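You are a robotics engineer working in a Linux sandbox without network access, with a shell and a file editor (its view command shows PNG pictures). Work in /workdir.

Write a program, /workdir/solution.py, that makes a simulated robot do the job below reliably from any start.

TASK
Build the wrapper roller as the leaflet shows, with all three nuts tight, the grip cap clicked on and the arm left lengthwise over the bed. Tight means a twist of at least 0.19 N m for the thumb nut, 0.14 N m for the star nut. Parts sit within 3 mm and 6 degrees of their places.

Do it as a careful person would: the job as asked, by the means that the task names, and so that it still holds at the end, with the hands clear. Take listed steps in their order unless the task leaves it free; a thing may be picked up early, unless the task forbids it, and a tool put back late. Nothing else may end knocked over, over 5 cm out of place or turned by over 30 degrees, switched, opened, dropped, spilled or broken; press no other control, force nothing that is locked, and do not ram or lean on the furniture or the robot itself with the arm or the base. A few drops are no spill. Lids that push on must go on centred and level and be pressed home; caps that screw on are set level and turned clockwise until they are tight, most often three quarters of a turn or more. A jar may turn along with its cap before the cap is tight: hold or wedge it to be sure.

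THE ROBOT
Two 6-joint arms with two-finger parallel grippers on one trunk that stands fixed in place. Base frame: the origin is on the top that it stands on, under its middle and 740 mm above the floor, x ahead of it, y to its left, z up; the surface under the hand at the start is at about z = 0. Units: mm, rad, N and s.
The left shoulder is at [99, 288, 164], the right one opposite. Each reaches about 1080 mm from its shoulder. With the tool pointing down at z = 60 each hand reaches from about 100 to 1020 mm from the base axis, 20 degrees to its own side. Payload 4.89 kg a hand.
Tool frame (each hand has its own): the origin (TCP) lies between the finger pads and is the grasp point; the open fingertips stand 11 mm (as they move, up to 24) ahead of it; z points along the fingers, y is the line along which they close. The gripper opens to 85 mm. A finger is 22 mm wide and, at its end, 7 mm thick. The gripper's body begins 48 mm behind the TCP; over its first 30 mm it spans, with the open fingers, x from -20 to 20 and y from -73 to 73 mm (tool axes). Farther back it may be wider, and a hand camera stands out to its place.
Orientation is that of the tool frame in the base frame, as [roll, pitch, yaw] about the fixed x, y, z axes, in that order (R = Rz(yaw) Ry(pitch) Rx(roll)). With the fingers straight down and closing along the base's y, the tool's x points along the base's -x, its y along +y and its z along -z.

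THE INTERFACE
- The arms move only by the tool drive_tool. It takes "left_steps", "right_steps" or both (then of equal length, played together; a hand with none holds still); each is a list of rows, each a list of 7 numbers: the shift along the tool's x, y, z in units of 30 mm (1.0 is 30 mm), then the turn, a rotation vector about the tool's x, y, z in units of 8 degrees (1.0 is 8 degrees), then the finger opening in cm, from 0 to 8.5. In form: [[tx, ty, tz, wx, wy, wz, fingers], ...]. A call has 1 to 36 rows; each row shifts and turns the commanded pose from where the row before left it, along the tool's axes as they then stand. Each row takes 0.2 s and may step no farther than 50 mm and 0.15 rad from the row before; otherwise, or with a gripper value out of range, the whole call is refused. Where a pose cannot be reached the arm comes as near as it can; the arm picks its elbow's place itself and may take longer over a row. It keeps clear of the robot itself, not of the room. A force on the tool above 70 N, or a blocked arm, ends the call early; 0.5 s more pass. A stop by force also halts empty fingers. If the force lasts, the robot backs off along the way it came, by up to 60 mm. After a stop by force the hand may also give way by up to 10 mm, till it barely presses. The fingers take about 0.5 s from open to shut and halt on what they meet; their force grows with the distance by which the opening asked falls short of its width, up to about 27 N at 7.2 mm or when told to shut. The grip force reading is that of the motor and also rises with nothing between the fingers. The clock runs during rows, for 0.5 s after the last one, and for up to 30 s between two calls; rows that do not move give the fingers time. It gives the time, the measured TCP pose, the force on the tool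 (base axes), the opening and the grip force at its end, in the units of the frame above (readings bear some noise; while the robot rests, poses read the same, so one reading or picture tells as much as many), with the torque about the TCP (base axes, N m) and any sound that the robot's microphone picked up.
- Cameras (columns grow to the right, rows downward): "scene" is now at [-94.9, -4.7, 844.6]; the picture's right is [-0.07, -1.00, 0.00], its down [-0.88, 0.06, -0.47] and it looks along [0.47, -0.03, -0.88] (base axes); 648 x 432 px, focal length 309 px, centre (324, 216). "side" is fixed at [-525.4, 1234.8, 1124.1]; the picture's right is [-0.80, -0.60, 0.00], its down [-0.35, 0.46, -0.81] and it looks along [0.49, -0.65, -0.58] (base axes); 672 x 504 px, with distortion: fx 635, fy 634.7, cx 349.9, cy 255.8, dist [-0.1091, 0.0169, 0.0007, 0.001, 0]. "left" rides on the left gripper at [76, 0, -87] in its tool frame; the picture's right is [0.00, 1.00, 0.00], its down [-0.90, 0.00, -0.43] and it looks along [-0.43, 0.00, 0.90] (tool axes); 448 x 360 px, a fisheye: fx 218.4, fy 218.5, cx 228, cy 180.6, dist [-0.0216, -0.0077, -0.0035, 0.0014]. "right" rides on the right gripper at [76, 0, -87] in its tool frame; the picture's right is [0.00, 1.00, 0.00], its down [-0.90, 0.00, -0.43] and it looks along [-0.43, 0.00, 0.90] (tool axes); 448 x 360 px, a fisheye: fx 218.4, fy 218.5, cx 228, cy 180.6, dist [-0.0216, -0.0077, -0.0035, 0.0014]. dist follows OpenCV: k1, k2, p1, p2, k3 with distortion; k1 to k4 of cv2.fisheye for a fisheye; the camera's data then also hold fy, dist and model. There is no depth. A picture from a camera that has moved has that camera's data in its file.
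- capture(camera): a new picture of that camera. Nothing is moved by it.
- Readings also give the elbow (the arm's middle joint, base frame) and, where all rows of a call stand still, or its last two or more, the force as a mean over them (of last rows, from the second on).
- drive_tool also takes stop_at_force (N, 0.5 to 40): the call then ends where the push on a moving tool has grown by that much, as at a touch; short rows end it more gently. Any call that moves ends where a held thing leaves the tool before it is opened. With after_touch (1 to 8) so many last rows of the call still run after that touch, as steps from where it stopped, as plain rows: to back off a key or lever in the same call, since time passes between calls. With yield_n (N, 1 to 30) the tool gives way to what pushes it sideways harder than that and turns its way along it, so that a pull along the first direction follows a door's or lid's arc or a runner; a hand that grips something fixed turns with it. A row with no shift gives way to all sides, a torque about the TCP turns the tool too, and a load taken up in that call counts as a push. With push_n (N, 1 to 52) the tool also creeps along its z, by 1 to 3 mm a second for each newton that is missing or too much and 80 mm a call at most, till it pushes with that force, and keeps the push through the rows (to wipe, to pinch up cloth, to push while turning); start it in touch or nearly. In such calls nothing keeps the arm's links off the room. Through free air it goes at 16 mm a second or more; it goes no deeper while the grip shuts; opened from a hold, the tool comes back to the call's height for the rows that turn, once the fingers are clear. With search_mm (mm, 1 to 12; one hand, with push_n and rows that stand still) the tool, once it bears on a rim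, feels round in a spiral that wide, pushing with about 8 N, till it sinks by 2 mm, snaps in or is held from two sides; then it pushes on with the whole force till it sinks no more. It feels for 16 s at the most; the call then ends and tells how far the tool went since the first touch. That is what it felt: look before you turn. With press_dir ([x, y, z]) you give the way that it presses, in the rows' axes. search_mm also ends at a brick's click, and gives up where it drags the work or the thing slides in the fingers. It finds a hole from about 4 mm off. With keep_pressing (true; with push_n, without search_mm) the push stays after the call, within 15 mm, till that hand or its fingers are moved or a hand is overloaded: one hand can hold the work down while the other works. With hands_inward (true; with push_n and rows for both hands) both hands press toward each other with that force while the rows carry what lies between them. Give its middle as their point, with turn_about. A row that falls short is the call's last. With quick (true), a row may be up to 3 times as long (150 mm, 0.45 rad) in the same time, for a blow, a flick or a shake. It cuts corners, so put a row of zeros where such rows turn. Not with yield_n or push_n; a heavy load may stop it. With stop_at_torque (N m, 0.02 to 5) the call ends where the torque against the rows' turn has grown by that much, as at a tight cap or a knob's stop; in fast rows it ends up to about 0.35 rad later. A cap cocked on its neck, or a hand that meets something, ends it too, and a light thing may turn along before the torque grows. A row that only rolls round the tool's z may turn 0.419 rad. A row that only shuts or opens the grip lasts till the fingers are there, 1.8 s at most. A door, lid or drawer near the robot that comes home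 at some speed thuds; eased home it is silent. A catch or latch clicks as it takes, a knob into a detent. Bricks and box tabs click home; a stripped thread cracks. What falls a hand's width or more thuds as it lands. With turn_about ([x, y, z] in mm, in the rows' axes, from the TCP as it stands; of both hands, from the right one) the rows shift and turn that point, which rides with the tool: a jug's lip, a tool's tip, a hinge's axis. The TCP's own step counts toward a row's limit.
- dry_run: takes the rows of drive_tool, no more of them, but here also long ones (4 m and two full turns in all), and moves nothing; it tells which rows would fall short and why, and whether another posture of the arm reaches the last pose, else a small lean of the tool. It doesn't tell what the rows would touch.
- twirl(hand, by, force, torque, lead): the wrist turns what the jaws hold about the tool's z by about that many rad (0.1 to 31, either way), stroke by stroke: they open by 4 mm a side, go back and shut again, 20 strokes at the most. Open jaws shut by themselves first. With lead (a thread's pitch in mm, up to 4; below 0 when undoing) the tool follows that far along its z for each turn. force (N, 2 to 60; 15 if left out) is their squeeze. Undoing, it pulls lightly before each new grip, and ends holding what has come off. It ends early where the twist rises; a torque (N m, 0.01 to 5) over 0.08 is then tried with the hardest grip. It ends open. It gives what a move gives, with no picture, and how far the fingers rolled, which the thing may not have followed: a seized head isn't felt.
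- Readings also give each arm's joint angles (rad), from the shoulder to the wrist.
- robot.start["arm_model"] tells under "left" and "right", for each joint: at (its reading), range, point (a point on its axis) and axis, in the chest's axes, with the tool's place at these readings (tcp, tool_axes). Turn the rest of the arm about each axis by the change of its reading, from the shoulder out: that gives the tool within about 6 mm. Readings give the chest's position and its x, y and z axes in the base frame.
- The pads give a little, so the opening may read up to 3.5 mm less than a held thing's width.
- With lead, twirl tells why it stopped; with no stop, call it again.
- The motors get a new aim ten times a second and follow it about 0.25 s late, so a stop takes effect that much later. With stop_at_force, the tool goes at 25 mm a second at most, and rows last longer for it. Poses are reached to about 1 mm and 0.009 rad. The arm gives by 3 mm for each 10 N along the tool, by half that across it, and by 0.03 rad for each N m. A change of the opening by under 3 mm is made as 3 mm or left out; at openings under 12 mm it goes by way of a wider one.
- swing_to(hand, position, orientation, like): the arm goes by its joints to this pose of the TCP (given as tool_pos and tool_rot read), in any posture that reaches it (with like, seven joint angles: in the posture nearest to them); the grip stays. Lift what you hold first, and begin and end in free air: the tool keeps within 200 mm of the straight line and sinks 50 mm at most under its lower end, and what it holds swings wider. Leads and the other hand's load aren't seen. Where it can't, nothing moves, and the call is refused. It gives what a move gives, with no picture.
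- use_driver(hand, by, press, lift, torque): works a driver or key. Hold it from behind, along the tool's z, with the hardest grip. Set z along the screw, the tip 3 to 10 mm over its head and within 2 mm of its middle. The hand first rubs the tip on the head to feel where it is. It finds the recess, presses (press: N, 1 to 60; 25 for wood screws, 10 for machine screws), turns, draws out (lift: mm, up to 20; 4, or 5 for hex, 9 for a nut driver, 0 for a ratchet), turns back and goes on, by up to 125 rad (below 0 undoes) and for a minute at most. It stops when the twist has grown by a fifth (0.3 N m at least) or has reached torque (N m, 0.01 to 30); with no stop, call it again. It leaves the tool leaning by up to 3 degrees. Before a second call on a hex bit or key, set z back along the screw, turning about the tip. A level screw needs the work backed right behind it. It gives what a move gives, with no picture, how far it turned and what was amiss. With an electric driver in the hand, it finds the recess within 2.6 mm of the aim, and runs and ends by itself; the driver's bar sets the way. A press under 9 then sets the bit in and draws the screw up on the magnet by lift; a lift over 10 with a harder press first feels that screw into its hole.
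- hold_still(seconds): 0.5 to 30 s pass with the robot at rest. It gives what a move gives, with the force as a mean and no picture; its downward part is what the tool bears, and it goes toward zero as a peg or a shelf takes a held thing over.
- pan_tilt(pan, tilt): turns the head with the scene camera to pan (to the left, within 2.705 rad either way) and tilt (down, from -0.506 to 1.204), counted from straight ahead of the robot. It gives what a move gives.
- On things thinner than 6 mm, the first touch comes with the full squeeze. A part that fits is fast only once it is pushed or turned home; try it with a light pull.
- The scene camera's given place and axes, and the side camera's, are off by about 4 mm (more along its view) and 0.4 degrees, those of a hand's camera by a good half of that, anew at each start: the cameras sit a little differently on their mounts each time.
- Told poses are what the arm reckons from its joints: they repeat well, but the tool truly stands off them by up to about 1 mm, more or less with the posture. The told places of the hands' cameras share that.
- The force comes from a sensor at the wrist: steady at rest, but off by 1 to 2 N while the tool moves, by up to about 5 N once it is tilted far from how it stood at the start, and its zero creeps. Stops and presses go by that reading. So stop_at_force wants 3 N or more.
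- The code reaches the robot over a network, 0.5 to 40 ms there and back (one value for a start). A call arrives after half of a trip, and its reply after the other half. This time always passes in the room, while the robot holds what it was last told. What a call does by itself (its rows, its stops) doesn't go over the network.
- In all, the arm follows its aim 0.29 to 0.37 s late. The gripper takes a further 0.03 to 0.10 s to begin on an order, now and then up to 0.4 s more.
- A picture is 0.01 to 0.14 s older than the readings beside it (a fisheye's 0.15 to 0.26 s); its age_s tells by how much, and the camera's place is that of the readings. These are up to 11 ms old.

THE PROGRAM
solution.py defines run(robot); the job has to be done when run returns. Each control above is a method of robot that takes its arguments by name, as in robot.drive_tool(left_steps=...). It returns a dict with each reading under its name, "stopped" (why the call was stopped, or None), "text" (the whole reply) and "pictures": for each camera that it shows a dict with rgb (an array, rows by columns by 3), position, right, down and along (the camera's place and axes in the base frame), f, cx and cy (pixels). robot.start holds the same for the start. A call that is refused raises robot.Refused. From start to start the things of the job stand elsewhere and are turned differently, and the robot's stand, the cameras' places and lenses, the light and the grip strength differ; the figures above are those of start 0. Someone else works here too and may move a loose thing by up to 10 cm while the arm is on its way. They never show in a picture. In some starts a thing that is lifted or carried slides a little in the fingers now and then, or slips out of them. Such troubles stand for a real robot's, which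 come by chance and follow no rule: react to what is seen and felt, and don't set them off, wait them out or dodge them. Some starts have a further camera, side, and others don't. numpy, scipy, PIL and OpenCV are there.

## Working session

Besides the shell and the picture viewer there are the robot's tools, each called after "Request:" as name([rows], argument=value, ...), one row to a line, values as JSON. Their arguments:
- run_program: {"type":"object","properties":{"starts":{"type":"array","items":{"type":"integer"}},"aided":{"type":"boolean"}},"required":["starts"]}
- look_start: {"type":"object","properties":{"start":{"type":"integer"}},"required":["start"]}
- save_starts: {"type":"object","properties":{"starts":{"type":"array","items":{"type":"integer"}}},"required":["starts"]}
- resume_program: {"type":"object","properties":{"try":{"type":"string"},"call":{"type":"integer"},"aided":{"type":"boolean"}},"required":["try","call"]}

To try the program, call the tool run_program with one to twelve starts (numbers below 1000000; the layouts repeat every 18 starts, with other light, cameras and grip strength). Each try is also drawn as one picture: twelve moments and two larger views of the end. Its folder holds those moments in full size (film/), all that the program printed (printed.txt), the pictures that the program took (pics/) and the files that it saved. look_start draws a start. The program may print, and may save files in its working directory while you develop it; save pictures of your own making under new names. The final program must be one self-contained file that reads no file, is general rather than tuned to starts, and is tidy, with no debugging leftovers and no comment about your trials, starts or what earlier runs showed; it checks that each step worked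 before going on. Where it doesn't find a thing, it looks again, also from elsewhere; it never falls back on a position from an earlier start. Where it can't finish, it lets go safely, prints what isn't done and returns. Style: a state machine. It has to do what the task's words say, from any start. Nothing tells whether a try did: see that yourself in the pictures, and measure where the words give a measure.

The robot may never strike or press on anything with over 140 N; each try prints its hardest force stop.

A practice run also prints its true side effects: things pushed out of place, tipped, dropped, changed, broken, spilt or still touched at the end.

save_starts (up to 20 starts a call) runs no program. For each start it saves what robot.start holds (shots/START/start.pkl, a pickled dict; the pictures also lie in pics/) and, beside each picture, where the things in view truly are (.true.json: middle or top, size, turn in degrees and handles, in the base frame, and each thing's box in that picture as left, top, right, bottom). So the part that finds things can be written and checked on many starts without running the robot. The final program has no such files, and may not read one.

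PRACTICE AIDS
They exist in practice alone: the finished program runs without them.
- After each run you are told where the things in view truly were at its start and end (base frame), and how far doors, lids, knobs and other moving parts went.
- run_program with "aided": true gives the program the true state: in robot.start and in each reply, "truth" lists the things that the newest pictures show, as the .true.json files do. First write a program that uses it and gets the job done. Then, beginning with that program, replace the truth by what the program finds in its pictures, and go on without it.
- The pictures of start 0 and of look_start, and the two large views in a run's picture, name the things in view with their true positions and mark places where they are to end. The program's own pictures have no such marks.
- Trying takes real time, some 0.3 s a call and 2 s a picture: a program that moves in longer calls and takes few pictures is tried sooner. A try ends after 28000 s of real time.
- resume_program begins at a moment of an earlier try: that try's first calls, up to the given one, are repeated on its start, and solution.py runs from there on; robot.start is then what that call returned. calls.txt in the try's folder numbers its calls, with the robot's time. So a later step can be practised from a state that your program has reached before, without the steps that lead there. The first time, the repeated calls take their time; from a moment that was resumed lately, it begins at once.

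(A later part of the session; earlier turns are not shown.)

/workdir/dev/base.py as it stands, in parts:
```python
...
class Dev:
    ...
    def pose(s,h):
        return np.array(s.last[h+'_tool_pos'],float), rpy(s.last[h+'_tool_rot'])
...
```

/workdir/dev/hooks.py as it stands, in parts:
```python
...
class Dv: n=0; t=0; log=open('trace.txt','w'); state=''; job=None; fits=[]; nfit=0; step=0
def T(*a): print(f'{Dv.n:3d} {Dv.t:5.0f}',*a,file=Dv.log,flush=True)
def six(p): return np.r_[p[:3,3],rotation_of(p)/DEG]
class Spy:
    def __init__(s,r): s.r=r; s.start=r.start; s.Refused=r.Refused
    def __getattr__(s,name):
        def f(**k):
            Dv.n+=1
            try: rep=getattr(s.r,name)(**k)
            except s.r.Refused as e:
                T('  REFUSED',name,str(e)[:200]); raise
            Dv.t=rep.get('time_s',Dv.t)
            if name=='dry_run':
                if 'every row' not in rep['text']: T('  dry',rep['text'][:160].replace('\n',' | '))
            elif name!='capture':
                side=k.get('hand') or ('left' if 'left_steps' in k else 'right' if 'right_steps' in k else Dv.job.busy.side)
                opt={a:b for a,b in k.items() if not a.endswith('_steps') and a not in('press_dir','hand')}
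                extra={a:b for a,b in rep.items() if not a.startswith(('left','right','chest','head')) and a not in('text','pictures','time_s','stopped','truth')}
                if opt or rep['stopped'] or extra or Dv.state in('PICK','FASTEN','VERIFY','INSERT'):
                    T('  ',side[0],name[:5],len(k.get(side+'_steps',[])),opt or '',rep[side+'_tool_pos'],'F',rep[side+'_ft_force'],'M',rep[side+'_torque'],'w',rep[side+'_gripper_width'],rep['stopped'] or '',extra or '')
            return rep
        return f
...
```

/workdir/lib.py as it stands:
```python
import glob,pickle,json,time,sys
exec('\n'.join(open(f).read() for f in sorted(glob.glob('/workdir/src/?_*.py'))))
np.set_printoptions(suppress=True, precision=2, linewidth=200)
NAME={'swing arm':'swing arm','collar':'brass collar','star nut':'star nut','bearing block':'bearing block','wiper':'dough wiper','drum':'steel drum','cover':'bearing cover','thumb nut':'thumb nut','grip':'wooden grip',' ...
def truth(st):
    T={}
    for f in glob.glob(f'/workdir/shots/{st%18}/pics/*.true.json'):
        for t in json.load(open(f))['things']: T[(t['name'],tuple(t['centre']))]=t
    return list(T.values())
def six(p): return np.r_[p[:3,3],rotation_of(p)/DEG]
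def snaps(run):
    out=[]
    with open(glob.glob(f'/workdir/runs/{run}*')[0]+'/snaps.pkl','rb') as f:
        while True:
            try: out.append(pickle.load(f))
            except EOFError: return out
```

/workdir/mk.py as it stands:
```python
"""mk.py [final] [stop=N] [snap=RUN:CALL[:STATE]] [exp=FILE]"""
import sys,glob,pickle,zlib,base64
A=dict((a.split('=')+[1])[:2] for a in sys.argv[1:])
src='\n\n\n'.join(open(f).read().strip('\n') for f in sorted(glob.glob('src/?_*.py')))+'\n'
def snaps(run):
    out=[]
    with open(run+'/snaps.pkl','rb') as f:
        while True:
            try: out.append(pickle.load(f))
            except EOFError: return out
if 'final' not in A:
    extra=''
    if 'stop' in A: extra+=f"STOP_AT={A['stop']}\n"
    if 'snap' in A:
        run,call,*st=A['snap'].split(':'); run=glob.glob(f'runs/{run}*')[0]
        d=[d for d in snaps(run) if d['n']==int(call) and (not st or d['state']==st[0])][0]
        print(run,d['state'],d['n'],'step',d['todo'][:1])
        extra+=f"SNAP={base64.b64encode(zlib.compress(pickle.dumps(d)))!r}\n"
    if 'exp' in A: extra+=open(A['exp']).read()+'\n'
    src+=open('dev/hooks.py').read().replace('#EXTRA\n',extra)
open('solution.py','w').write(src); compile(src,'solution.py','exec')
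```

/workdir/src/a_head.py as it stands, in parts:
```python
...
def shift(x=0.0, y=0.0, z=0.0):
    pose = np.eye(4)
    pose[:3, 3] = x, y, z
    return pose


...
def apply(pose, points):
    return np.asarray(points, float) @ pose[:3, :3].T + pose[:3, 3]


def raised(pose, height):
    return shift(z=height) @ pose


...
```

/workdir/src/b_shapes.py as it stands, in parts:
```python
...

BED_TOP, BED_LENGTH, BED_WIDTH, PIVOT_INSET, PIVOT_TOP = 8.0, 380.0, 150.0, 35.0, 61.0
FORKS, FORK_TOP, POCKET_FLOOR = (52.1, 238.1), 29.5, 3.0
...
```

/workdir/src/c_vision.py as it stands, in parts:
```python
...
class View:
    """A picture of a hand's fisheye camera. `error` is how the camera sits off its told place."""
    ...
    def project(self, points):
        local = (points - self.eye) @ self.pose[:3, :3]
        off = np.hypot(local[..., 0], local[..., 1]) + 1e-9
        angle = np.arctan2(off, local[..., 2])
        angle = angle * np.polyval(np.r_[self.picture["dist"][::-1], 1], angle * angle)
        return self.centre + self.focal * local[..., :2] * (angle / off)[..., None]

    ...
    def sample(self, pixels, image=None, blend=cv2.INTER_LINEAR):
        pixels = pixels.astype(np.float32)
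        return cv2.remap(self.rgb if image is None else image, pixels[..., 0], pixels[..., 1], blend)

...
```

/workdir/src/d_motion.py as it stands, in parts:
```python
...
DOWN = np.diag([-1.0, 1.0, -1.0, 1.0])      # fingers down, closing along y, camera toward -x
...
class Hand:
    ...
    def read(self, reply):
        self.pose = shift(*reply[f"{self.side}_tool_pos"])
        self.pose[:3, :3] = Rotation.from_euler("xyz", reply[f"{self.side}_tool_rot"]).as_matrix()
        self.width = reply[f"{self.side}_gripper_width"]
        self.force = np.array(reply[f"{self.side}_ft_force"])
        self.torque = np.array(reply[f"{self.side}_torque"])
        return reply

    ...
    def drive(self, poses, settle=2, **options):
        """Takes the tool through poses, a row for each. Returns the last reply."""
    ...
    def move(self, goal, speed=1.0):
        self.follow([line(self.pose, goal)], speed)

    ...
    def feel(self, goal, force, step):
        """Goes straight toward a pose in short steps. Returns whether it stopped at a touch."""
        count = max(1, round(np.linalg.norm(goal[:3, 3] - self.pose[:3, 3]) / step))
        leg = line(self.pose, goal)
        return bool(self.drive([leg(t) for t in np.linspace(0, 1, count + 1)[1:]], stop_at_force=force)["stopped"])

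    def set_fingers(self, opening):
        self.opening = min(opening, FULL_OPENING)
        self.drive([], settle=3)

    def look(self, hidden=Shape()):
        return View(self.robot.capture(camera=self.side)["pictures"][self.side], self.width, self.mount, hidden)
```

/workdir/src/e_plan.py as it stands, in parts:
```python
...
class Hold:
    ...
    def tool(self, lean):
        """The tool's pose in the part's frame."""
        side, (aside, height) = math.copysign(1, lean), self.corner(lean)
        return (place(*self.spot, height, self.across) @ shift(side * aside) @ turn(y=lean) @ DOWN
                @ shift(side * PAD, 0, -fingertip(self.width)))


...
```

Request:
run_program(starts=[0])

```text
start 0: the program ran to its end; ended at 150 s after 83 calls; force stops 5, the hardest at 118 N; side effects: sr collar1 is still touched; picture: runs/007_start0/film.png
truly, at the start (base frame, mm): roller bed middle [408.0, 29.0, 30.0], turned -86.0 degrees; swing arm middle [216.0, 24.0, 61.0], turned -92.0 degrees; brass collar middle [325.0, 274.0, 4.0], turned -171.0 degrees; brass collar middle [490.0, 347.0, 4.0], turned -50.0 degrees; brass collar middle [417.0, 461.0, 4.0], turned 170.0 degrees; bearing block middle [261.0, 300.0, 13.0], turned -173.0 degrees; bearing cover middle [317.0, 399.0, 5.0], turned 28.0 degrees; bearing block middle [549.0, 383.0, 13.0], turned -52.0 degrees; bearing cover middle [256.0, 466.0, 5.0], turned -112.0 degrees; dough wiper middle [289.0, -455.0, 13.0], turned -11.0 degrees; steel drum middle [471.0, -303.0, 27.0], turned 15.0 degrees; wooden grip middle [426.0, 394.0, 38.0], turned 149.0 degrees; thumb nut middle [251.0, -265.0, 8.0], turned 74.0 degrees; thumb nut middle [378.0, -307.0, 8.0], turned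 61.0 degrees; star nut middle [183.0, -291.0, 9.0], turned -158.0 degrees; grip cap middle [235.0, 394.0, 8.0], turned 74.0 degrees
truly, at the end (base frame, mm): roller bed middle [408.0, 30.0, 30.0], turned -86.0 degrees; swing arm middle [216.0, 24.0, 61.0], turned -92.0 degrees; brass collar middle [325.0, 274.0, 4.0], turned -171.0 degrees; brass collar middle [397.0, 184.0, 15.0], turned -33.0 degrees; brass collar middle [417.0, 461.0, 4.0], turned 170.0 degrees; bearing block middle [261.0, 300.0, 13.0], turned -173.0 degrees; bearing cover middle [317.0, 399.0, 5.0], turned 28.0 degrees; bearing block middle [549.0, 383.0, 13.0], turned -52.0 degrees; bearing cover middle [256.0, 466.0, 5.0], turned -112.0 degrees; dough wiper middle [289.0, -455.0, 13.0], turned -11.0 degrees; steel drum middle [471.0, -303.0, 27.0], turned 15.0 degrees; wooden grip middle [426.0, 394.0, 38.0], turned 149.0 degrees; thumb nut middle [251.0, -265.0, 8.0], turned 74.0 degrees; thumb nut middle [378.0, -307.0, 8.0], turned 61.0 degrees; star nut middle [183.0, -291.0, 9.0], turned -158.0 degrees; grip cap middle [235.0, 394.0, 8.0], turned 74.0 degrees
INSERT: the lower pivot collar stuck 5 mm above its seat
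calls 83 time 150.1 todo 15
```

```bash
cd /workdir && cut -c1-330 runs/007_start0/trace.txt; cat > fits.py <<'E'
import sys,glob,cv2,numpy as np
run=glob.glob(f'runs/{sys.argv[1]}*')[0]; ims=[cv2.imread(f'{run}/fit{int(n):03d}.jpg') for n in sys.argv[2:]]
n=min(4,len(ims)) if len(ims)!=6 else 3
while len(ims)%n: ims.append(ims[0]*0)
im=np.vstack([np.hstack(ims[i:i+n]) for i in range(0,len(ims),n)])
cv2.imwrite('v/a.png',cv2.resize(im,None,fx=.8,fy=.8,interpolation=cv2.INTER_AREA) if n==4 else im)
E
```

```text
  0     0 SURVEY
 28    48 CALIBRATE
 46    77    fit 1 find_mount q=0.76 seen=0.72 d= [-0.68 -0.23 -0.   -0.    0.   -0.26] at [217.9  173.26  12.  ] -92.0
 46    77    fit 2 find_mount q=0.76 seen=0.84 d= [-0.04  0.33  0.   -0.    0.   -0.12] at [215.28 172.81  12.  ] -91.9
 46    77    fit 3 find_mount q=0.81 seen=0.91 d= [-0.22 -0.06  0.   -0.    0.   -0.14] at [214.07 171.63  12.  ] -91.9
 46    77    fit 4 find_mount q=0.78 seen=0.54 d= [-0.19 -0.32  0.   -0.   -0.   -0.1 ] at [215.48 167.67  12.  ] -91.9
 46    77    fit 5 find_mount q=0.79 seen=0.93 d= [ 0.04  0.1  -0.   -0.    0.   -0.13] at [218.29 167.59  12.  ] -91.9
 46    77    fit 6 find_mount q=0.74 seen=0.93 d= [-0.2   0.21 -0.   -0.    0.   -0.05] at [218.98 169.27  12.  ] -91.8
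 46    77    fit 7 find_mount q=0.77 seen=1.00 d= [-0.02 -0.03 -0.65 -0.23 -0.18 -0.04] at [216.59 170.42  11.35] -91.9 mount [-2.14  0.86  1.42 -0.27  0.09  0.06]
 66   111    fit 8 find_mount q=0.71 seen=0.95 d= [-0.78 -0.4   0.   -0.    0.   -0.33] at [216.69 172.61  11.35] -91.3
 66   111    fit 9 find_mount q=0.73 seen=0.61 d= [-0.6   0.66  0.   -0.   -0.   -0.45] at [215.68 172.19  11.35] -91.4
 66   111    fit 10 find_mount q=0.66 seen=0.67 d= [-0.45 -0.07  0.   -0.   -0.   -0.56] at [215.02 170.36  11.35] -91.5
 66   111    fit 11 find_mount q=0.75 seen=0.93 d= [ 0.02 -0.48  0.   -0.   -0.    0.34] at [218.14 168.36  11.35] -91.6
 66   111    fit 12 find_mount q=0.77 seen=0.86 d= [ 0.26 -0.59  0.    0.   -0.    0.35] at [219.66 168.92  11.35] -91.6
 66   111    fit 13 find_mount q=0.67 seen=0.55 d= [ 0.6  -0.26  0.    0.   -0.    0.53] at [219.6  170.93  11.35] -91.4
 66   111    fit 14 find_mount q=0.72 seen=1.00 d= [ 0.04  0.27  0.6  -0.13 -0.16 -0.35] at [217.71 170.48  11.94] -91.8 mount [ 2.32 -0.16  0.47 -0.05 -0.03  0.31]
 66   111 loose [('swing', 216, 25, 0.7), ('colla', 491, 348, 0.83), ('colla', 326, 274, 0.81), ('colla', 418, 463, 0.78), ('star ', 185, -291, 0.85), ('beari', 550, 384, 0.78), ('beari', 260, 301, 0.77), ('wiper', 289, -454, 0.93), ('drum', 472, -303, 0.68), ('cover', 257, 467, 0.84), ('cover', 317, 398, 0.83), ('thumb', 252, -
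 66   111 ===== 0 lower pivot collar
 67   111 PLAN left part [491.42 347.55  -0.  ] grasp [ 0.   0.  25.2  0.   0.   0. ] pick [  8.31 416.43  -0.     0.   -23.31] goal [ 0.  0.  0.  0.  0. 75.] cpu 0.2
 67   111 PICK
 68   124    l drive 23  [491.3, 348.2, 85.6] F [-0.1, 0.2, 0.7] M [-0.03, -0.01, 0.0] w 48.4  
 69   124    fit 15 pick q=0.83 seen=1.00 d= [-0.02 -0.34  0.   -0.   -0.    0.  ] at [490.52 347.22   0.  ] -15.0
 70   125    l drive 5  [490.3, 347.2, 57.4] F [0.1, -0.3, 0.3] M [0.03, 0.03, 0.0] w 48.4  
 71   128    l drive 8 {'stop_at_force': 8} [490.8, 347.5, 24.5] F [-0.8, -0.3, 0.6] M [0.06, -0.11, -0.02] w 48.4  
 72   129    l drive 3  [490.8, 347.5, 24.5] F [-0.7, 0.3, 0.7] M [0.01, -0.09, -0.02] w 31.2  
 73   129    fit 16 pick q=0.90 seen=0.77 d= [-0.13  0.49  0.   -0.   -0.   -0.  ] at [490.39 347.71   0.  ] -15.0
 74   131    l drive 8  [490.5, 346.8, 84.7] F [-0.3, 0.3, -0.9] M [-0.04, -0.03, -0.02] w 31.2  
 74   131 CARRY
 75   135 INSERT
 76   135    fit 17 check_hold q=0.79 seen=0.77 d= [ 0.38  0.55  0.   -0.    0.   -0.  ] at [398.53 181.97  92.2 ] -11.2
 76   135    fit 18 locate q=0.78 seen=0.79 d= [ 0.06  0.08  0.   -0.    0.    0.22] at [397.68 183.98   0.12] -85.7
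 77   137    l drive 6  [398.4, 183.5, 90.1] F [-0.7, 0.4, -0.5] M [-0.06, -0.09, 0.01] w 31.2  
 78   144    l drive 32 {'stop_at_force': 5} [398.2, 182.9, 34.4] F [0.3, -0.1, -0.2] M [0.01, 0.03, 0.0] w 31.2 stopped in row 31 (left hand): the force on the tool changed by as much as was asked; the commanded pose now lies on the row's line, as far along as the tool got {'stopped in row 31 (left hand)': "the force on the too
 79   147    l drive 2 {'push_n': 6, 'search_mm': 3} [398.7, 183.4, 34.0] F [-2.8, 1.2, -0.5] M [0.01, 0.16, 0.0] w 29.6 stopped in row 2 (left hand): the force on the tool passed its limit at 118 N (the readings are from after the stop); the commanded pose is now the measured one {'the left tool went since the first touch': [0.
 80   147    l drive 4 {'stop_at_force': 5} [397.9, 183.6, 37.3] F [-2.0, 0.7, 1.6] M [0.2, 0.03, -0.03] w 29.6 stopped in row 1 (left hand): the force on the tool passed its limit at 70 N (the readings are from after the stop); the commanded pose is now the measured one {'stops so far': '2, the hardest at 118 N', 'stopped in ro
 81   148    l drive 2 {'push_n': 6, 'search_mm': 3} [398.6, 183.4, 34.3] F [-1.0, 0.9, -0.3] M [-0.09, -0.09, 0.0] w 29.6 stopped in row 2 (left hand): the force on the tool passed its limit at 74 N (the readings are from after the stop); the commanded pose is now the measured one {'stops so far': '3, the hardest at 118 N', 'st
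 82   149    l drive 4 {'stop_at_force': 5} [398.4, 183.5, 38.1] F [-2.1, 2.1, 2.8] M [0.08, -0.03, -0.02] w 29.6 stopped in row 1 (left hand): the force on the tool passed its limit at 70 N (the readings are from after the stop); the commanded pose is now the measured one {'stops so far': '4, the hardest at 118 N', 'stopped in 
 83   150    l drive 2 {'push_n': 6, 'search_mm': 3} [397.9, 184.4, 34.6] F [-2.4, 1.0, 0.8] M [-0.01, 0.02, 0.0] w 29.6 stopped in row 2 (left hand): the force on the tool passed its limit at 115 N (the readings are from after the stop); the commanded pose is now the measured one {'stops so far': '5, the hardest at 118 N', 'sto
 83   150   !! Setback the lower pivot collar stuck 5 mm above its seat
 83   150 RECOVER
```

```bash
cd /workdir && grep -E "^ (79|80) " runs/007_start0/trace.txt | cut -c300-1200; python3 fits.py 007 15 16 17 18
```

```text
ent since the first touch': [0.4, 0.5, -0.3], 'stops so far': '1, the hardest at 118 N', 'stopped in row 2 (left hand)': 'the force on the tool passed its limit at 118 N (the readings are from after the stop); the commanded pose is now the measured one'}
rdest at 118 N', 'stopped in row 1 (left hand)': 'the force on the tool passed its limit at 70 N (the readings are from after the stop); the commanded pose is now the measured one'}
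```

View /workdir/v/a.png

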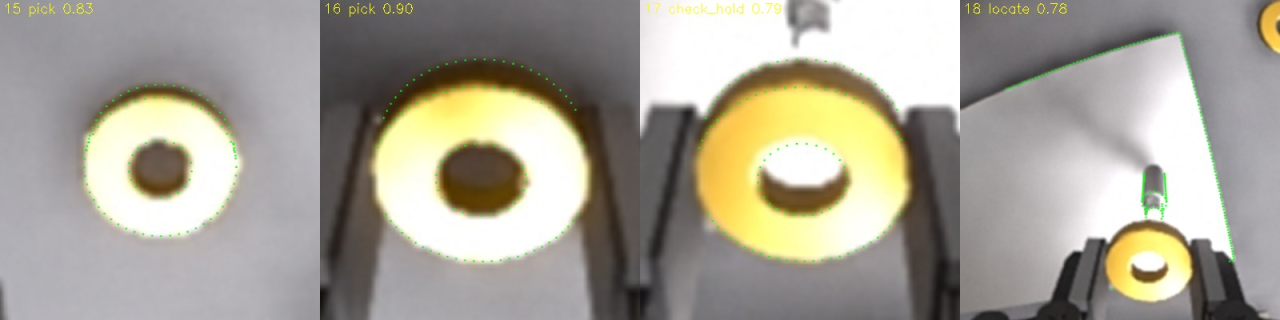

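```bash
cd /workdir && python3 - <<'E'
s=open('dev/hooks.py').read()
s=s.replace("if not a.startswith(('left','right','chest','head')) and","if not a.startswith(('left','right','chest','head','stopped in')) and")
s=s.replace("rep['stopped'] or '',extra or '')","short(rep['stopped']),extra or '')")
s=s.replace("class Spy:","""def short(s):
    if not s: return ''
    for a,b in (('the force on the tool changed by as much as was asked','TOUCH'),("; the commanded pose now lies on the row's line, as far along as the tool got",''),('the force on the tool passed its limit at','LIMIT'),(' (the readings are from after the stop)',''),('; the commanded pose is now the measured one',' [cmd=meas]'),(' (left hand)',''),(' (right hand)',''),('stopped in ','')): s=s.replace(a,b)
    return s
class Spy:""")
open('dev/hooks.py','w').write(s)
E
cat > dev/x1.py <<'E'
def experiment(job,state):
    h=job.hands[0]; Dv.state='INSERT'; h.opening=0; Dv.n=77
    p=h.pose.copy()
    h.move(shift(z=37-p[2,3])@p,0.15)
    for k in range(5):
        h.move(raised(h.pose,-1.2) if k<3 else raised(h.pose,-1.5)); T(job.robot.hold_still(seconds=0.5)['left_ft_force'])
        if h.force[2]>12: break
    T(job.robot.hold_still(seconds=2)['text'])
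    h.set_fingers(42); h.move(raised(h.pose,60)); h.look()
    h.set_fingers(0); h.move(shift(408-h.pose[0,3],60-h.pose[1,3],0)@h.pose); h.move(shift(z=40-h.pose[2,3])@h.pose)
    h.feel(raised(h.pose,-15),4,1.2)
    for k in range(4):
        h.drive([raised(h.pose,-1.2)]); T(job.robot.hold_still(seconds=0.5)['left_ft_force'])
    h.move(raised(h.pose,60)); h.move(shift(0,290,0)@h.pose);h.move(shift(z=30-h.pose[2,3])@h.pose)
    h.feel(raised(h.pose,-15),4,1.2)
    for k in range(3):
        h.drive([raised(h.pose,-1.2)]); T(job.robot.hold_still(seconds=0.5)['left_ft_force'])
    h.move(raised(h.pose,60))
E
python3 mk.py snap=007:75 exp=dev/x1.py
```

```text
runs/007_start0 INSERT 75 step [0]
```

Request:
resume_program(try="007_start0", call=77)

```text
start 0: the program ran to its end; ended at 191 s after 38 calls; force stops 0; side effects: none; picture: runs/008_start0/film.png
truly, at the start (base frame, mm): roller bed middle [408.0, 29.0, 30.0], turned -86.0 degrees; swing arm middle [216.0, 24.0, 61.0], turned -92.0 degrees; brass collar middle [325.0, 274.0, 4.0], turned -171.0 degrees; brass collar middle [490.0, 347.0, 4.0], turned -50.0 degrees; brass collar middle [417.0, 461.0, 4.0], turned 170.0 degrees; bearing block middle [261.0, 300.0, 13.0], turned -173.0 degrees; bearing cover middle [317.0, 399.0, 5.0], turned 28.0 degrees; bearing block middle [549.0, 383.0, 13.0], turned -52.0 degrees; bearing cover middle [256.0, 466.0, 5.0], turned -112.0 degrees; dough wiper middle [289.0, -455.0, 13.0], turned -11.0 degrees; steel drum middle [471.0, -303.0, 27.0], turned 15.0 degrees; wooden grip middle [426.0, 394.0, 38.0], turned 149.0 degrees; thumb nut middle [251.0, -265.0, 8.0], turned 74.0 degrees; thumb nut middle [378.0, -307.0, 8.0],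 turned 61.0 degrees; star nut middle [183.0, -291.0, 9.0], turned -158.0 degrees; grip cap middle [235.0, 394.0, 8.0], turned 74.0 degrees
truly, at the end (base frame, mm): roller bed middle [408.0, 29.0, 30.0], turned -86.0 degrees; swing arm middle [216.0, 24.0, 61.0], turned -92.0 degrees; brass collar middle [325.0, 274.0, 4.0], turned -171.0 degrees; brass collar middle [398.0, 183.0, 14.0], turned -43.0 degrees; brass collar middle [417.0, 461.0, 4.0], turned 170.0 degrees; bearing block middle [261.0, 300.0, 13.0], turned -173.0 degrees; bearing cover middle [317.0, 399.0, 5.0], turned 28.0 degrees; bearing block middle [549.0, 383.0, 13.0], turned -52.0 degrees; bearing cover middle [256.0, 466.0, 5.0], turned -112.0 degrees; dough wiper middle [289.0, -455.0, 13.0], turned -11.0 degrees; steel drum middle [471.0, -303.0, 27.0], turned 15.0 degrees; wooden grip middle [432.0, 421.0, 38.0], turned 150.0 degrees; thumb nut middle [251.0, -265.0, 8.0], turned 74.0 degrees; thumb nut middle [378.0, -307.0, 8.0], turned 61.0 degrees; star nut middle [183.0, -291.0, 9.0], turned -158.0 degrees; grip cap middle [235.0, 394.0, 8.0], turned 74.0 degrees
calls 115 time 191.4 todo 15
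```

```bash
cd /workdir && cut -c1-250 runs/008_start0/trace.txt
```

```text
 78   140    l drive 11  [398.3, 183.4, 37.4] F [0.0, 0.2, -0.5] M [-0.02, 0.01, -0.01] w 31.2  
 79   141    l drive 3  [398.1, 183.4, 36.1] F [0.2, -0.1, -0.7] M [0.01, 0.04, 0.01] w 31.2  
 80   142    l hold_ 0 {'seconds': 0.5} [398.1, 183.4, 36.2] F [0.4, 0.3, -0.7] M [-0.05, 0.06, 0.0] w 31.2  
 80   142 [0.4, 0.3, -0.7]
 81   143    l drive 3  [398.2, 183.4, 35.0] F [0.5, 0.3, -1.1] M [-0.06, 0.07, -0.01] w 31.2  
 82   144    l hold_ 0 {'seconds': 0.5} [398.2, 183.4, 35.0] F [0.4, 0.2, -0.9] M [-0.02, 0.06, -0.01] w 31.2  
 82   144 [0.4, 0.2, -0.9]
 83   145    l drive 3  [398.3, 183.3, 34.5] F [-0.2, 0.3, 2.6] M [-0.03, 0.05, 0.0] w 31.2  
 84   146    l hold_ 0 {'seconds': 0.5} [398.3, 183.3, 34.5] F [-0.4, 0.3, 2.9] M [-0.03, 0.02, 0.0] w 31.2  
 84   146 [-0.4, 0.3, 2.9]
 85   148    l drive 3  [398.7, 183.2, 34.4] F [-0.8, 0.5, 5.8] M [0.04, 0.1, -0.02] w 31.2  
 86   148    l hold_ 0 {'seconds': 0.5} [398.7, 183.2, 34.4] F [-0.8, 0.8, 5.6] M [0.0, 0.09, -0.03] w 31.2  
 86   148 [-0.8, 0.8, 5.6]
 87   150    l drive 3  [398.8, 183.2, 34.4] F [-2.8, 1.4, 11.0] M [-0.07, 0.09, -0.07] w 31.2  
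 88   151    l hold_ 0 {'seconds': 0.5} [398.8, 183.2, 34.4] F [-3.0, 1.6, 11.3] M [-0.1, 0.07, -0.07] w 31.2  
 88   151 [-3.0, 1.6, 11.3]
 89   153    l hold_ 0 {'seconds': 2} [398.8, 183.2, 34.4] F [-2.8, 1.4, 11.5] M [-0.07, 0.08, -0.07] w 31.2  
 89   153 time_s: 153.2
left_tool_pos: [398.8, 183.2, 34.4]
left_tool_rot: [-3.131, 0.003, 2.948]
left_ft_force: [-2.8, 1.4, 11.5]
left_mean force: [-2.75, 1.38, 11.35]
left_torque: [-0.07, 0.08, -0.07]
left_gripper_width: 31.2
left_gripper_force: 25.8
left_joint angles: [0.274, 0.115, 0.0, 2.368, 2.487, 1.56, 0.08]
left_elbow: [104.8, 400.1, 586.0]
right_tool_pos: [399.1, -565.1, 349.6]
right_tool_rot: [3.14, -0.003, 2.362]
right_ft_force: [-0.4, 0.4, 0.1]
right_mean force: [-0.13, 0.36, -0.1]
right_torque: [-0.04, -0.05, -0.01]
right_gripper_width: 85.2
right_gripper_force: 0.2
right_joint angles: [-0.777, -0.353, 0.0, 1.848, 1.492, 1.569, 0.003]
right_elbow: [-40.2, -311.8, 563.1]
chest position: [0.0, -0.0, 164.1]
chest axes: [[1.0, 0.0, 0.0001], [0.0, 1.0, 0.0001], [-0.0001, -0.0001, 1.0]]
head pan, tilt: [-0.072, 1.077]
 90   155    l drive 3  [398.7, 183.2, 34.3] F [-0.1, 0.2, -0.3] M [-0.04, 0.0, 0.0] w 42.4  
 91   157    l drive 7  [397.9, 183.4, 90.0] F [0.5, 0.6, -0.8] M [-0.1, 0.08, -0.01] w 42.4  
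 93   158    l drive 3  [397.9, 183.4, 90.0] F [0.2, 0.7, -0.6] M [-0.1, 0.04, -0.01] w 0.0  
 94   161    l drive 9  [408.4, 59.9, 89.8] F [-0.3, 0.9, -0.1] M [-0.14, -0.03, -0.01] w 0.0  
 95   163    l drive 6  [408.6, 60.0, 39.8] F [-0.6, 0.6, 0.2] M [-0.09, -0.07, 0.0] w 0.0  
 96   165    l drive 14 {'stop_at_force': 4} [408.9, 59.7, 34.0] F [-0.5, 0.0, 0.7] M [-0.01, -0.04, 0.0] w 0.0 row 8: TOUCH 
 97   166    l drive 3  [408.9, 59.7, 34.0] F [-0.7, 0.2, 2.9] M [0.02, 0.01, 0.0] w 0.0  
 98   167    l hold_ 0 {'seconds': 0.5} [408.9, 59.7, 34.0] F [-1.0, 0.3, 3.2] M [0.0, -0.03, 0.01] w 0.0  
 98   167 [-1.0, 0.3, 3.2]
 99   168    l drive 3  [408.9, 59.7, 34.0] F [-1.4, 0.9, 5.5] M [0.01, 0.04, -0.02] w 0.0  
100   169    l hold_ 0 {'seconds': 0.5} [408.9, 59.7, 34.0] F [-1.5, 0.7, 5.3] M [0.03, 0.02, 0.01] w 0.0  
100   169 [-1.5, 0.7, 5.3]
101   170    l drive 3  [408.9, 59.7, 34.0] F [-2.1, 1.2, 8.1] M [0.04, 0.06, 0.01] w 0.0  
102   171    l hold_ 0 {'seconds': 0.5} [408.9, 59.7, 34.0] F [-1.8, 1.2, 8.4] M [0.03, 0.09, 0.02] w 0.0  
102   171 [-1.8, 1.2, 8.4]
103   172    l drive 3  [408.9, 59.7, 34.0] F [-4.1, 2.2, 13.6] M [0.03, -0.14, 0.01] w 0.0  
104   174    l hold_ 0 {'seconds': 0.5} [408.9, 59.7, 34.0] F [-3.1, 1.9, 13.1] M [0.07, 0.15, 0.0] w 0.0  
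104   174 [-3.1, 1.9, 13.1]
105   176    l drive 7  [408.8, 60.0, 89.2] F [0.1, 0.3, -0.6] M [-0.04, 0.01, -0.01] w 0.0  
106   179    l drive 13  [407.7, 349.7, 89.5] F [-0.9, -0.3, -0.6] M [0.07, -0.16, 0.0] w 0.0  
107   181    l drive 7  [407.4, 350.2, 30.5] F [-0.1, 0.3, 0.3] M [-0.05, -0.01, -0.01] w 0.0  
108   183    l drive 14 {'stop_at_force': 4} [407.8, 350.1, 24.0] F [-0.1, 0.1, 0.3] M [-0.03, -0.02, 0.01] w 0.0 row 7: TOUCH 
109   184    l drive 3  [407.8, 350.1, 23.9] F [-0.9, 0.0, 3.5] M [-0.02, 0.03, 0.01] w 0.0  
110   185    l hold_ 0 {'seconds': 0.5} [407.8, 350.1, 23.9] F [-0.6, 0.1, 3.3] M [-0.03, 0.06, 0.03] w 0.0  
110   185 [-0.6, 0.1, 3.3]
111   186    l drive 3  [407.8, 350.1, 23.9] F [-1.8, -0.3, 6.3] M [0.01, 0.05, 0.02] w 0.0  
112   187    l hold_ 0 {'seconds': 0.5} [407.8, 350.1, 23.9] F [-1.7, -0.4, 6.3] M [0.02, 0.07, 0.03] w 0.0  
112   187 [-1.7, -0.4, 6.3]
113   188    l drive 3  [407.8, 350.1, 23.9] F [-2.7, -0.4, 8.8] M [-0.01, 0.05, 0.02] w 0.0  
114   189    l hold_ 0 {'seconds': 0.5} [407.8, 350.1, 23.9] F [-2.7, -0.1, 9.4] M [-0.04, 0.07, 0.01] w 0.0  
114   189 [-2.7, -0.1, 9.4]
115   191    l drive 7  [407.3, 349.7, 80.3] F [-0.5, 0.7, -1.0] M [-0.1, -0.09, -0.01] w 0.0  
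```

```bash
cd /workdir && sed -i 's/= 8.0, 380.0, 150.0, 35.0, 61.0/= 10.0, 380.0, 150.0, 35.0, 61.0/' src/b_shapes.py && cat > dev/x1.py <<'E'
def experiment(job,state):
    h=job.hands[0]; Dv.state='INSERT'; h.opening=0; Dv.n=77
    p=h.pose.copy()
    for dx,dy in ((1.0,0),(-1.0,0),(0,1.0),(0,-1.0),(1.6,0),(0,-2.0)):
        T('offset',dx,dy)
        h.move(shift(dx,dy,4)@p,0.3); h.move(shift(dx,dy,-10)@p,0.15)
        if h.feel(shift(dx,dy,-25)@p,5,2):
            h.drive([],push_n=6,search_mm=3)
        h.move(shift(z=p[2,3]+4-h.pose[2,3])@h.pose,0.3)
E
python3 mk.py snap=007:75 exp=dev/x1.py
```

```text
runs/007_start0 INSERT 75 step [0]
```

Request:
resume_program(try="007_start0", call=77)

```text
start 0: the program ran to its end; ended at 216 s after 29 calls; force stops 2, the hardest at 89 N; side effects: sr collar1 is still touched; picture: runs/009_start0/film.png
truly, at the start (base frame, mm): roller bed middle [408.0, 29.0, 30.0], turned -86.0 degrees; swing arm middle [216.0, 24.0, 61.0], turned -92.0 degrees; brass collar middle [325.0, 274.0, 4.0], turned -171.0 degrees; brass collar middle [490.0, 347.0, 4.0], turned -50.0 degrees; brass collar middle [417.0, 461.0, 4.0], turned 170.0 degrees; bearing block middle [261.0, 300.0, 13.0], turned -173.0 degrees; bearing cover middle [317.0, 399.0, 5.0], turned 28.0 degrees; bearing block middle [549.0, 383.0, 13.0], turned -52.0 degrees; bearing cover middle [256.0, 466.0, 5.0], turned -112.0 degrees; dough wiper middle [289.0, -455.0, 13.0], turned -11.0 degrees; steel drum middle [471.0, -303.0, 27.0], turned 15.0 degrees; wooden grip middle [426.0, 394.0, 38.0], turned 149.0 degrees; thumb nut middle [251.0, -265.0, 8.0], turned 74.0 degrees; thumb nut middle [378.0, -307.0, 8.0], turned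 61.0 degrees; star nut middle [183.0, -291.0, 9.0], turned -158.0 degrees; grip cap middle [235.0, 394.0, 8.0], turned 74.0 degrees
truly, at the end (base frame, mm): roller bed middle [408.0, 29.0, 30.0], turned -86.0 degrees; swing arm middle [216.0, 24.0, 61.0], turned -92.0 degrees; brass collar middle [325.0, 274.0, 4.0], turned -171.0 degrees; brass collar middle [397.0, 183.0, 75.0], turned -33.0 degrees; brass collar middle [417.0, 461.0, 4.0], turned 170.0 degrees; bearing block middle [261.0, 300.0, 13.0], turned -173.0 degrees; bearing cover middle [317.0, 399.0, 5.0], turned 28.0 degrees; bearing block middle [549.0, 383.0, 13.0], turned -52.0 degrees; bearing cover middle [256.0, 466.0, 5.0], turned -112.0 degrees; dough wiper middle [289.0, -455.0, 13.0], turned -11.0 degrees; steel drum middle [471.0, -303.0, 27.0], turned 15.0 degrees; wooden grip middle [426.0, 394.0, 38.0], turned 149.0 degrees; thumb nut middle [251.0, -265.0, 8.0], turned 74.0 degrees; thumb nut middle [378.0, -307.0, 8.0], turned 61.0 degrees; star nut middle [183.0, -291.0, 9.0], turned -158.0 degrees; grip cap middle [235.0, 394.0, 8.0], turned 74.0 degrees
calls 106 time 216.0 todo 15
```

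```bash
cd /workdir && cut -c1-300 runs/009_start0/trace.txt
```

```text
 77     0 offset 1.0 0
 78   138    l drive 3  [399.4, 183.5, 94.2] F [-0.8, 0.4, -0.9] M [-0.06, -0.11, 0.0] w 31.2  
 79   140    l drive 5  [398.9, 183.6, 80.0] F [-0.3, 0.2, -0.7] M [-0.02, -0.04, -0.01] w 31.2  
 80   141    l drive 9 {'stop_at_force': 5} [399.4, 183.4, 73.1] F [-0.5, 0.4, -0.2] M [-0.04, -0.07, 0.0] w 31.2 row 5: TOUCH 
 81   150    l drive 2 {'push_n': 6, 'search_mm': 3} [398.8, 183.0, 35.4] F [-0.2, 0.3, 0.5] M [-0.06, -0.01, 0.0] w 29.6 row 2: it sank and bears again, or is held from two sides [cmd=meas] {'the left tool went since the first touch': [-0.3, -0.5, -28.5]}
 82   152    l drive 8  [398.4, 182.9, 94.4] F [-0.2, -0.1, -0.4] M [0.01, -0.02, -0.02] w 29.6  
 82   152 offset -1.0 0
 83   153    l drive 3  [397.7, 183.8, 94.3] F [0.1, 0.1, -0.8] M [-0.01, 0.02, -0.02] w 29.6  
 84   155    l drive 5  [396.8, 183.7, 79.7] F [-0.4, -0.4, -0.5] M [0.04, -0.05, 0.0] w 29.6  
 85   156    l drive 9 {'stop_at_force': 5} [397.4, 183.5, 73.6] F [-0.6, 0.4, 0.1] M [-0.07, -0.08, -0.01] w 29.6 row 6: TOUCH 
 86   163    l drive 2 {'push_n': 6, 'search_mm': 3} [399.2, 182.9, 34.9] F [-0.4, -0.4, 0.4] M [0.04, -0.06, -0.01] w 29.6 row 2: it sank and bears again, or is held from two sides [cmd=meas] {'the left tool went since the first touch': [1.9, -0.5, -38.6]}
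 87   165    l drive 8  [398.6, 183.0, 94.2] F [0.0, -0.3, -1.0] M [0.04, 0.0, -0.02] w 29.6  
 87   165 offset 0 1.0
 88   167    l drive 3  [398.8, 184.2, 94.1] F [-0.1, -0.1, -0.6] M [0.0, -0.02, -0.01] w 29.6  
 89   168    l drive 5  [397.7, 185.2, 80.1] F [-0.1, 0.0, 0.1] M [-0.04, -0.03, 0.0] w 29.6  
 90   170    l drive 9 {'stop_at_force': 5} [398.1, 184.6, 73.1] F [0.4, -0.1, 0.3] M [-0.01, 0.03, -0.02] w 29.6 row 6: TOUCH 
 91   177    l drive 2 {'push_n': 6, 'search_mm': 3} [399.3, 183.0, 34.6] F [-0.9, 0.5, 0.3] M [-0.08, -0.12, 0.01] w 29.6 row 2: it sank and bears again, or is held from two sides [cmd=meas] {'the left tool went since the first touch': [0.9, -1.4, -38.6]}
 92   179    l drive 8  [399.3, 183.1, 93.9] F [-0.9, 0.0, -1.4] M [0.02, -0.13, -0.01] w 29.6  
 92   179 offset 0 -1.0
 93   180    l drive 3  [398.3, 182.1, 94.6] F [-0.4, -0.1, -0.8] M [0.03, -0.06, -0.02] w 29.6  
 94   182    l drive 5  [397.7, 182.9, 80.1] F [-0.4, 0.0, -0.8] M [-0.01, -0.05, -0.01] w 29.6  
 95   184    l drive 9 {'stop_at_force': 5} [398.8, 182.9, 65.3] F [-0.3, 0.4, 0.0] M [-0.06, -0.05, 0.0] w 29.6  
 96   186    l drive 6  [398.8, 183.1, 94.5] F [0.1, 0.3, -0.8] M [-0.06, 0.02, -0.01] w 29.6  
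 96   186 offset 1.6 0
 97   187    l drive 3  [399.4, 183.1, 94.2] F [-0.1, 0.1, -0.8] M [-0.02, -0.03, 0.0] w 29.6  
 98   189    l drive 5  [399.8, 183.8, 79.6] F [0.0, 0.5, -0.3] M [-0.07, 0.0, -0.01] w 29.6  
 99   190    l drive 9 {'stop_at_force': 5} [399.7, 183.4, 71.6] F [-0.1, -0.8, 0.0] M [0.0, 0.05, -0.02] w 29.6 row 6: TOUCH 
100   201    l drive 2 {'push_n': 6, 'search_mm': 3} [398.0, 183.8, 33.8] F [-1.2, -0.6, 1.7] M [0.0, -0.09, 0.0] w 29.6 row 2: LIMIT 89 N [cmd=meas] {'the left tool went since the first touch': [-1.4, 0.6, -0.8], 'stops so far': '1, the hardest at 89 N'}
101   203    l drive 8  [398.2, 183.3, 94.4] F [-0.4, 0.3, -1.2] M [-0.05, -0.06, -0.02] w 29.6  {'stops so far': '1, the hardest at 89 N'}
101   203 offset 0 -2.0
102   204    l drive 3  [398.0, 181.5, 94.1] F [-0.6, 1.2, -1.3] M [-0.16, -0.07, -0.02] w 29.6  {'stops so far': '1, the hardest at 89 N'}
103   206    l drive 5  [398.2, 181.4, 79.8] F [-0.4, 0.4, -0.4] M [-0.06, -0.04, 0.0] w 29.6  {'stops so far': '1, the hardest at 89 N'}
104   207    l drive 9 {'stop_at_force': 5} [398.6, 181.5, 72.3] F [0.1, -0.9, 0.9] M [0.1, -0.03, -0.01] w 29.6 row 6: TOUCH {'stops so far': '1, the hardest at 89 N'}
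105   214    l drive 2 {'push_n': 6, 'search_mm': 3} [398.2, 183.0, 34.1] F [-0.8, 0.1, -0.2] M [0.01, -0.05, -0.01] w 29.6 row 2: LIMIT 78 N [cmd=meas] {'the left tool went since the first touch': [-0.4, 1.4, -38.3], 'stops so far': '2, the hardest at 89 N'}
106   216    l drive 8  [398.0, 182.7, 94.3] F [-0.3, 0.2, -1.1] M [-0.03, -0.04, 0.0] w 29.6  {'stops so far': '2, the hardest at 89 N'}
```

```bash
cd /workdir && ls runs/007_start0/pics | tail -8 && cat runs/007_start0/pics/076_left.json && cat >> lib.py <<'E'
def picture(run,n):
    f=glob.glob(glob.glob(f'/workdir/runs/{run}*')[0]+f'/pics/{n:03d}_*.json')[0]
    p=json.load(open(f)); p['rgb']=cv2.imread(f[:-4]+'png')[:,:,::-1].copy(); return p
E
cat > t1.py <<'E'
from lib import *
S=snaps('007'); mount=S[-1]['hands'][0][0]
v=View(picture('007',76),31.2,mount)
print(six(v.tool@DOWN))
def prof(v,p,n,k=4):
    px=v.project(np.array([p],float))[0]; d=v.project(np.array([p],float)+0.1*np.array(n))[0]-px; s=np.linalg.norm(d)/0.1; d/=np.linalg.norm(d)
    print(np.round(s,2),'px/mm',v.sample((px+np.arange(-k,k+.1,1)[:,None]*d)[None])[0,:,1].round().astype(int))
bed=S[-1]['bed']
for y in(-40,-20,0,20,50): prof(v,apply(bed,(-35,y,10)),-bed[:3,0])
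for x in(-20,0,30,60): prof(v,apply(bed,(x,-75,10)),-bed[:3,1])
for z in (15,25,35,45,55): prof(v,apply(bed,(0,0,z)),v.pose[:3,0],11)
im=v.picture['rgb'][120:300,130:330,::-1]; cv2.imwrite('v/a.png',cv2.resize(im,None,fx=4,fy=4,interpolation=cv2.INTER_CUBIC))
E
python3 t1.py
```

```text
081_left.json
081_left.png
085_left.json
085_left.png
090_left.json
090_left.png
094_left.json
094_left.pngcat: runs/007_start0/pics/076_left.json: No such file or directory
Traceback (most recent call last):
  File "/workdir/t1.py", line 3, in <module>
    v=View(picture('007',76),31.2,mount)
           ^^^^^^^
NameError: name 'picture' is not defined
```

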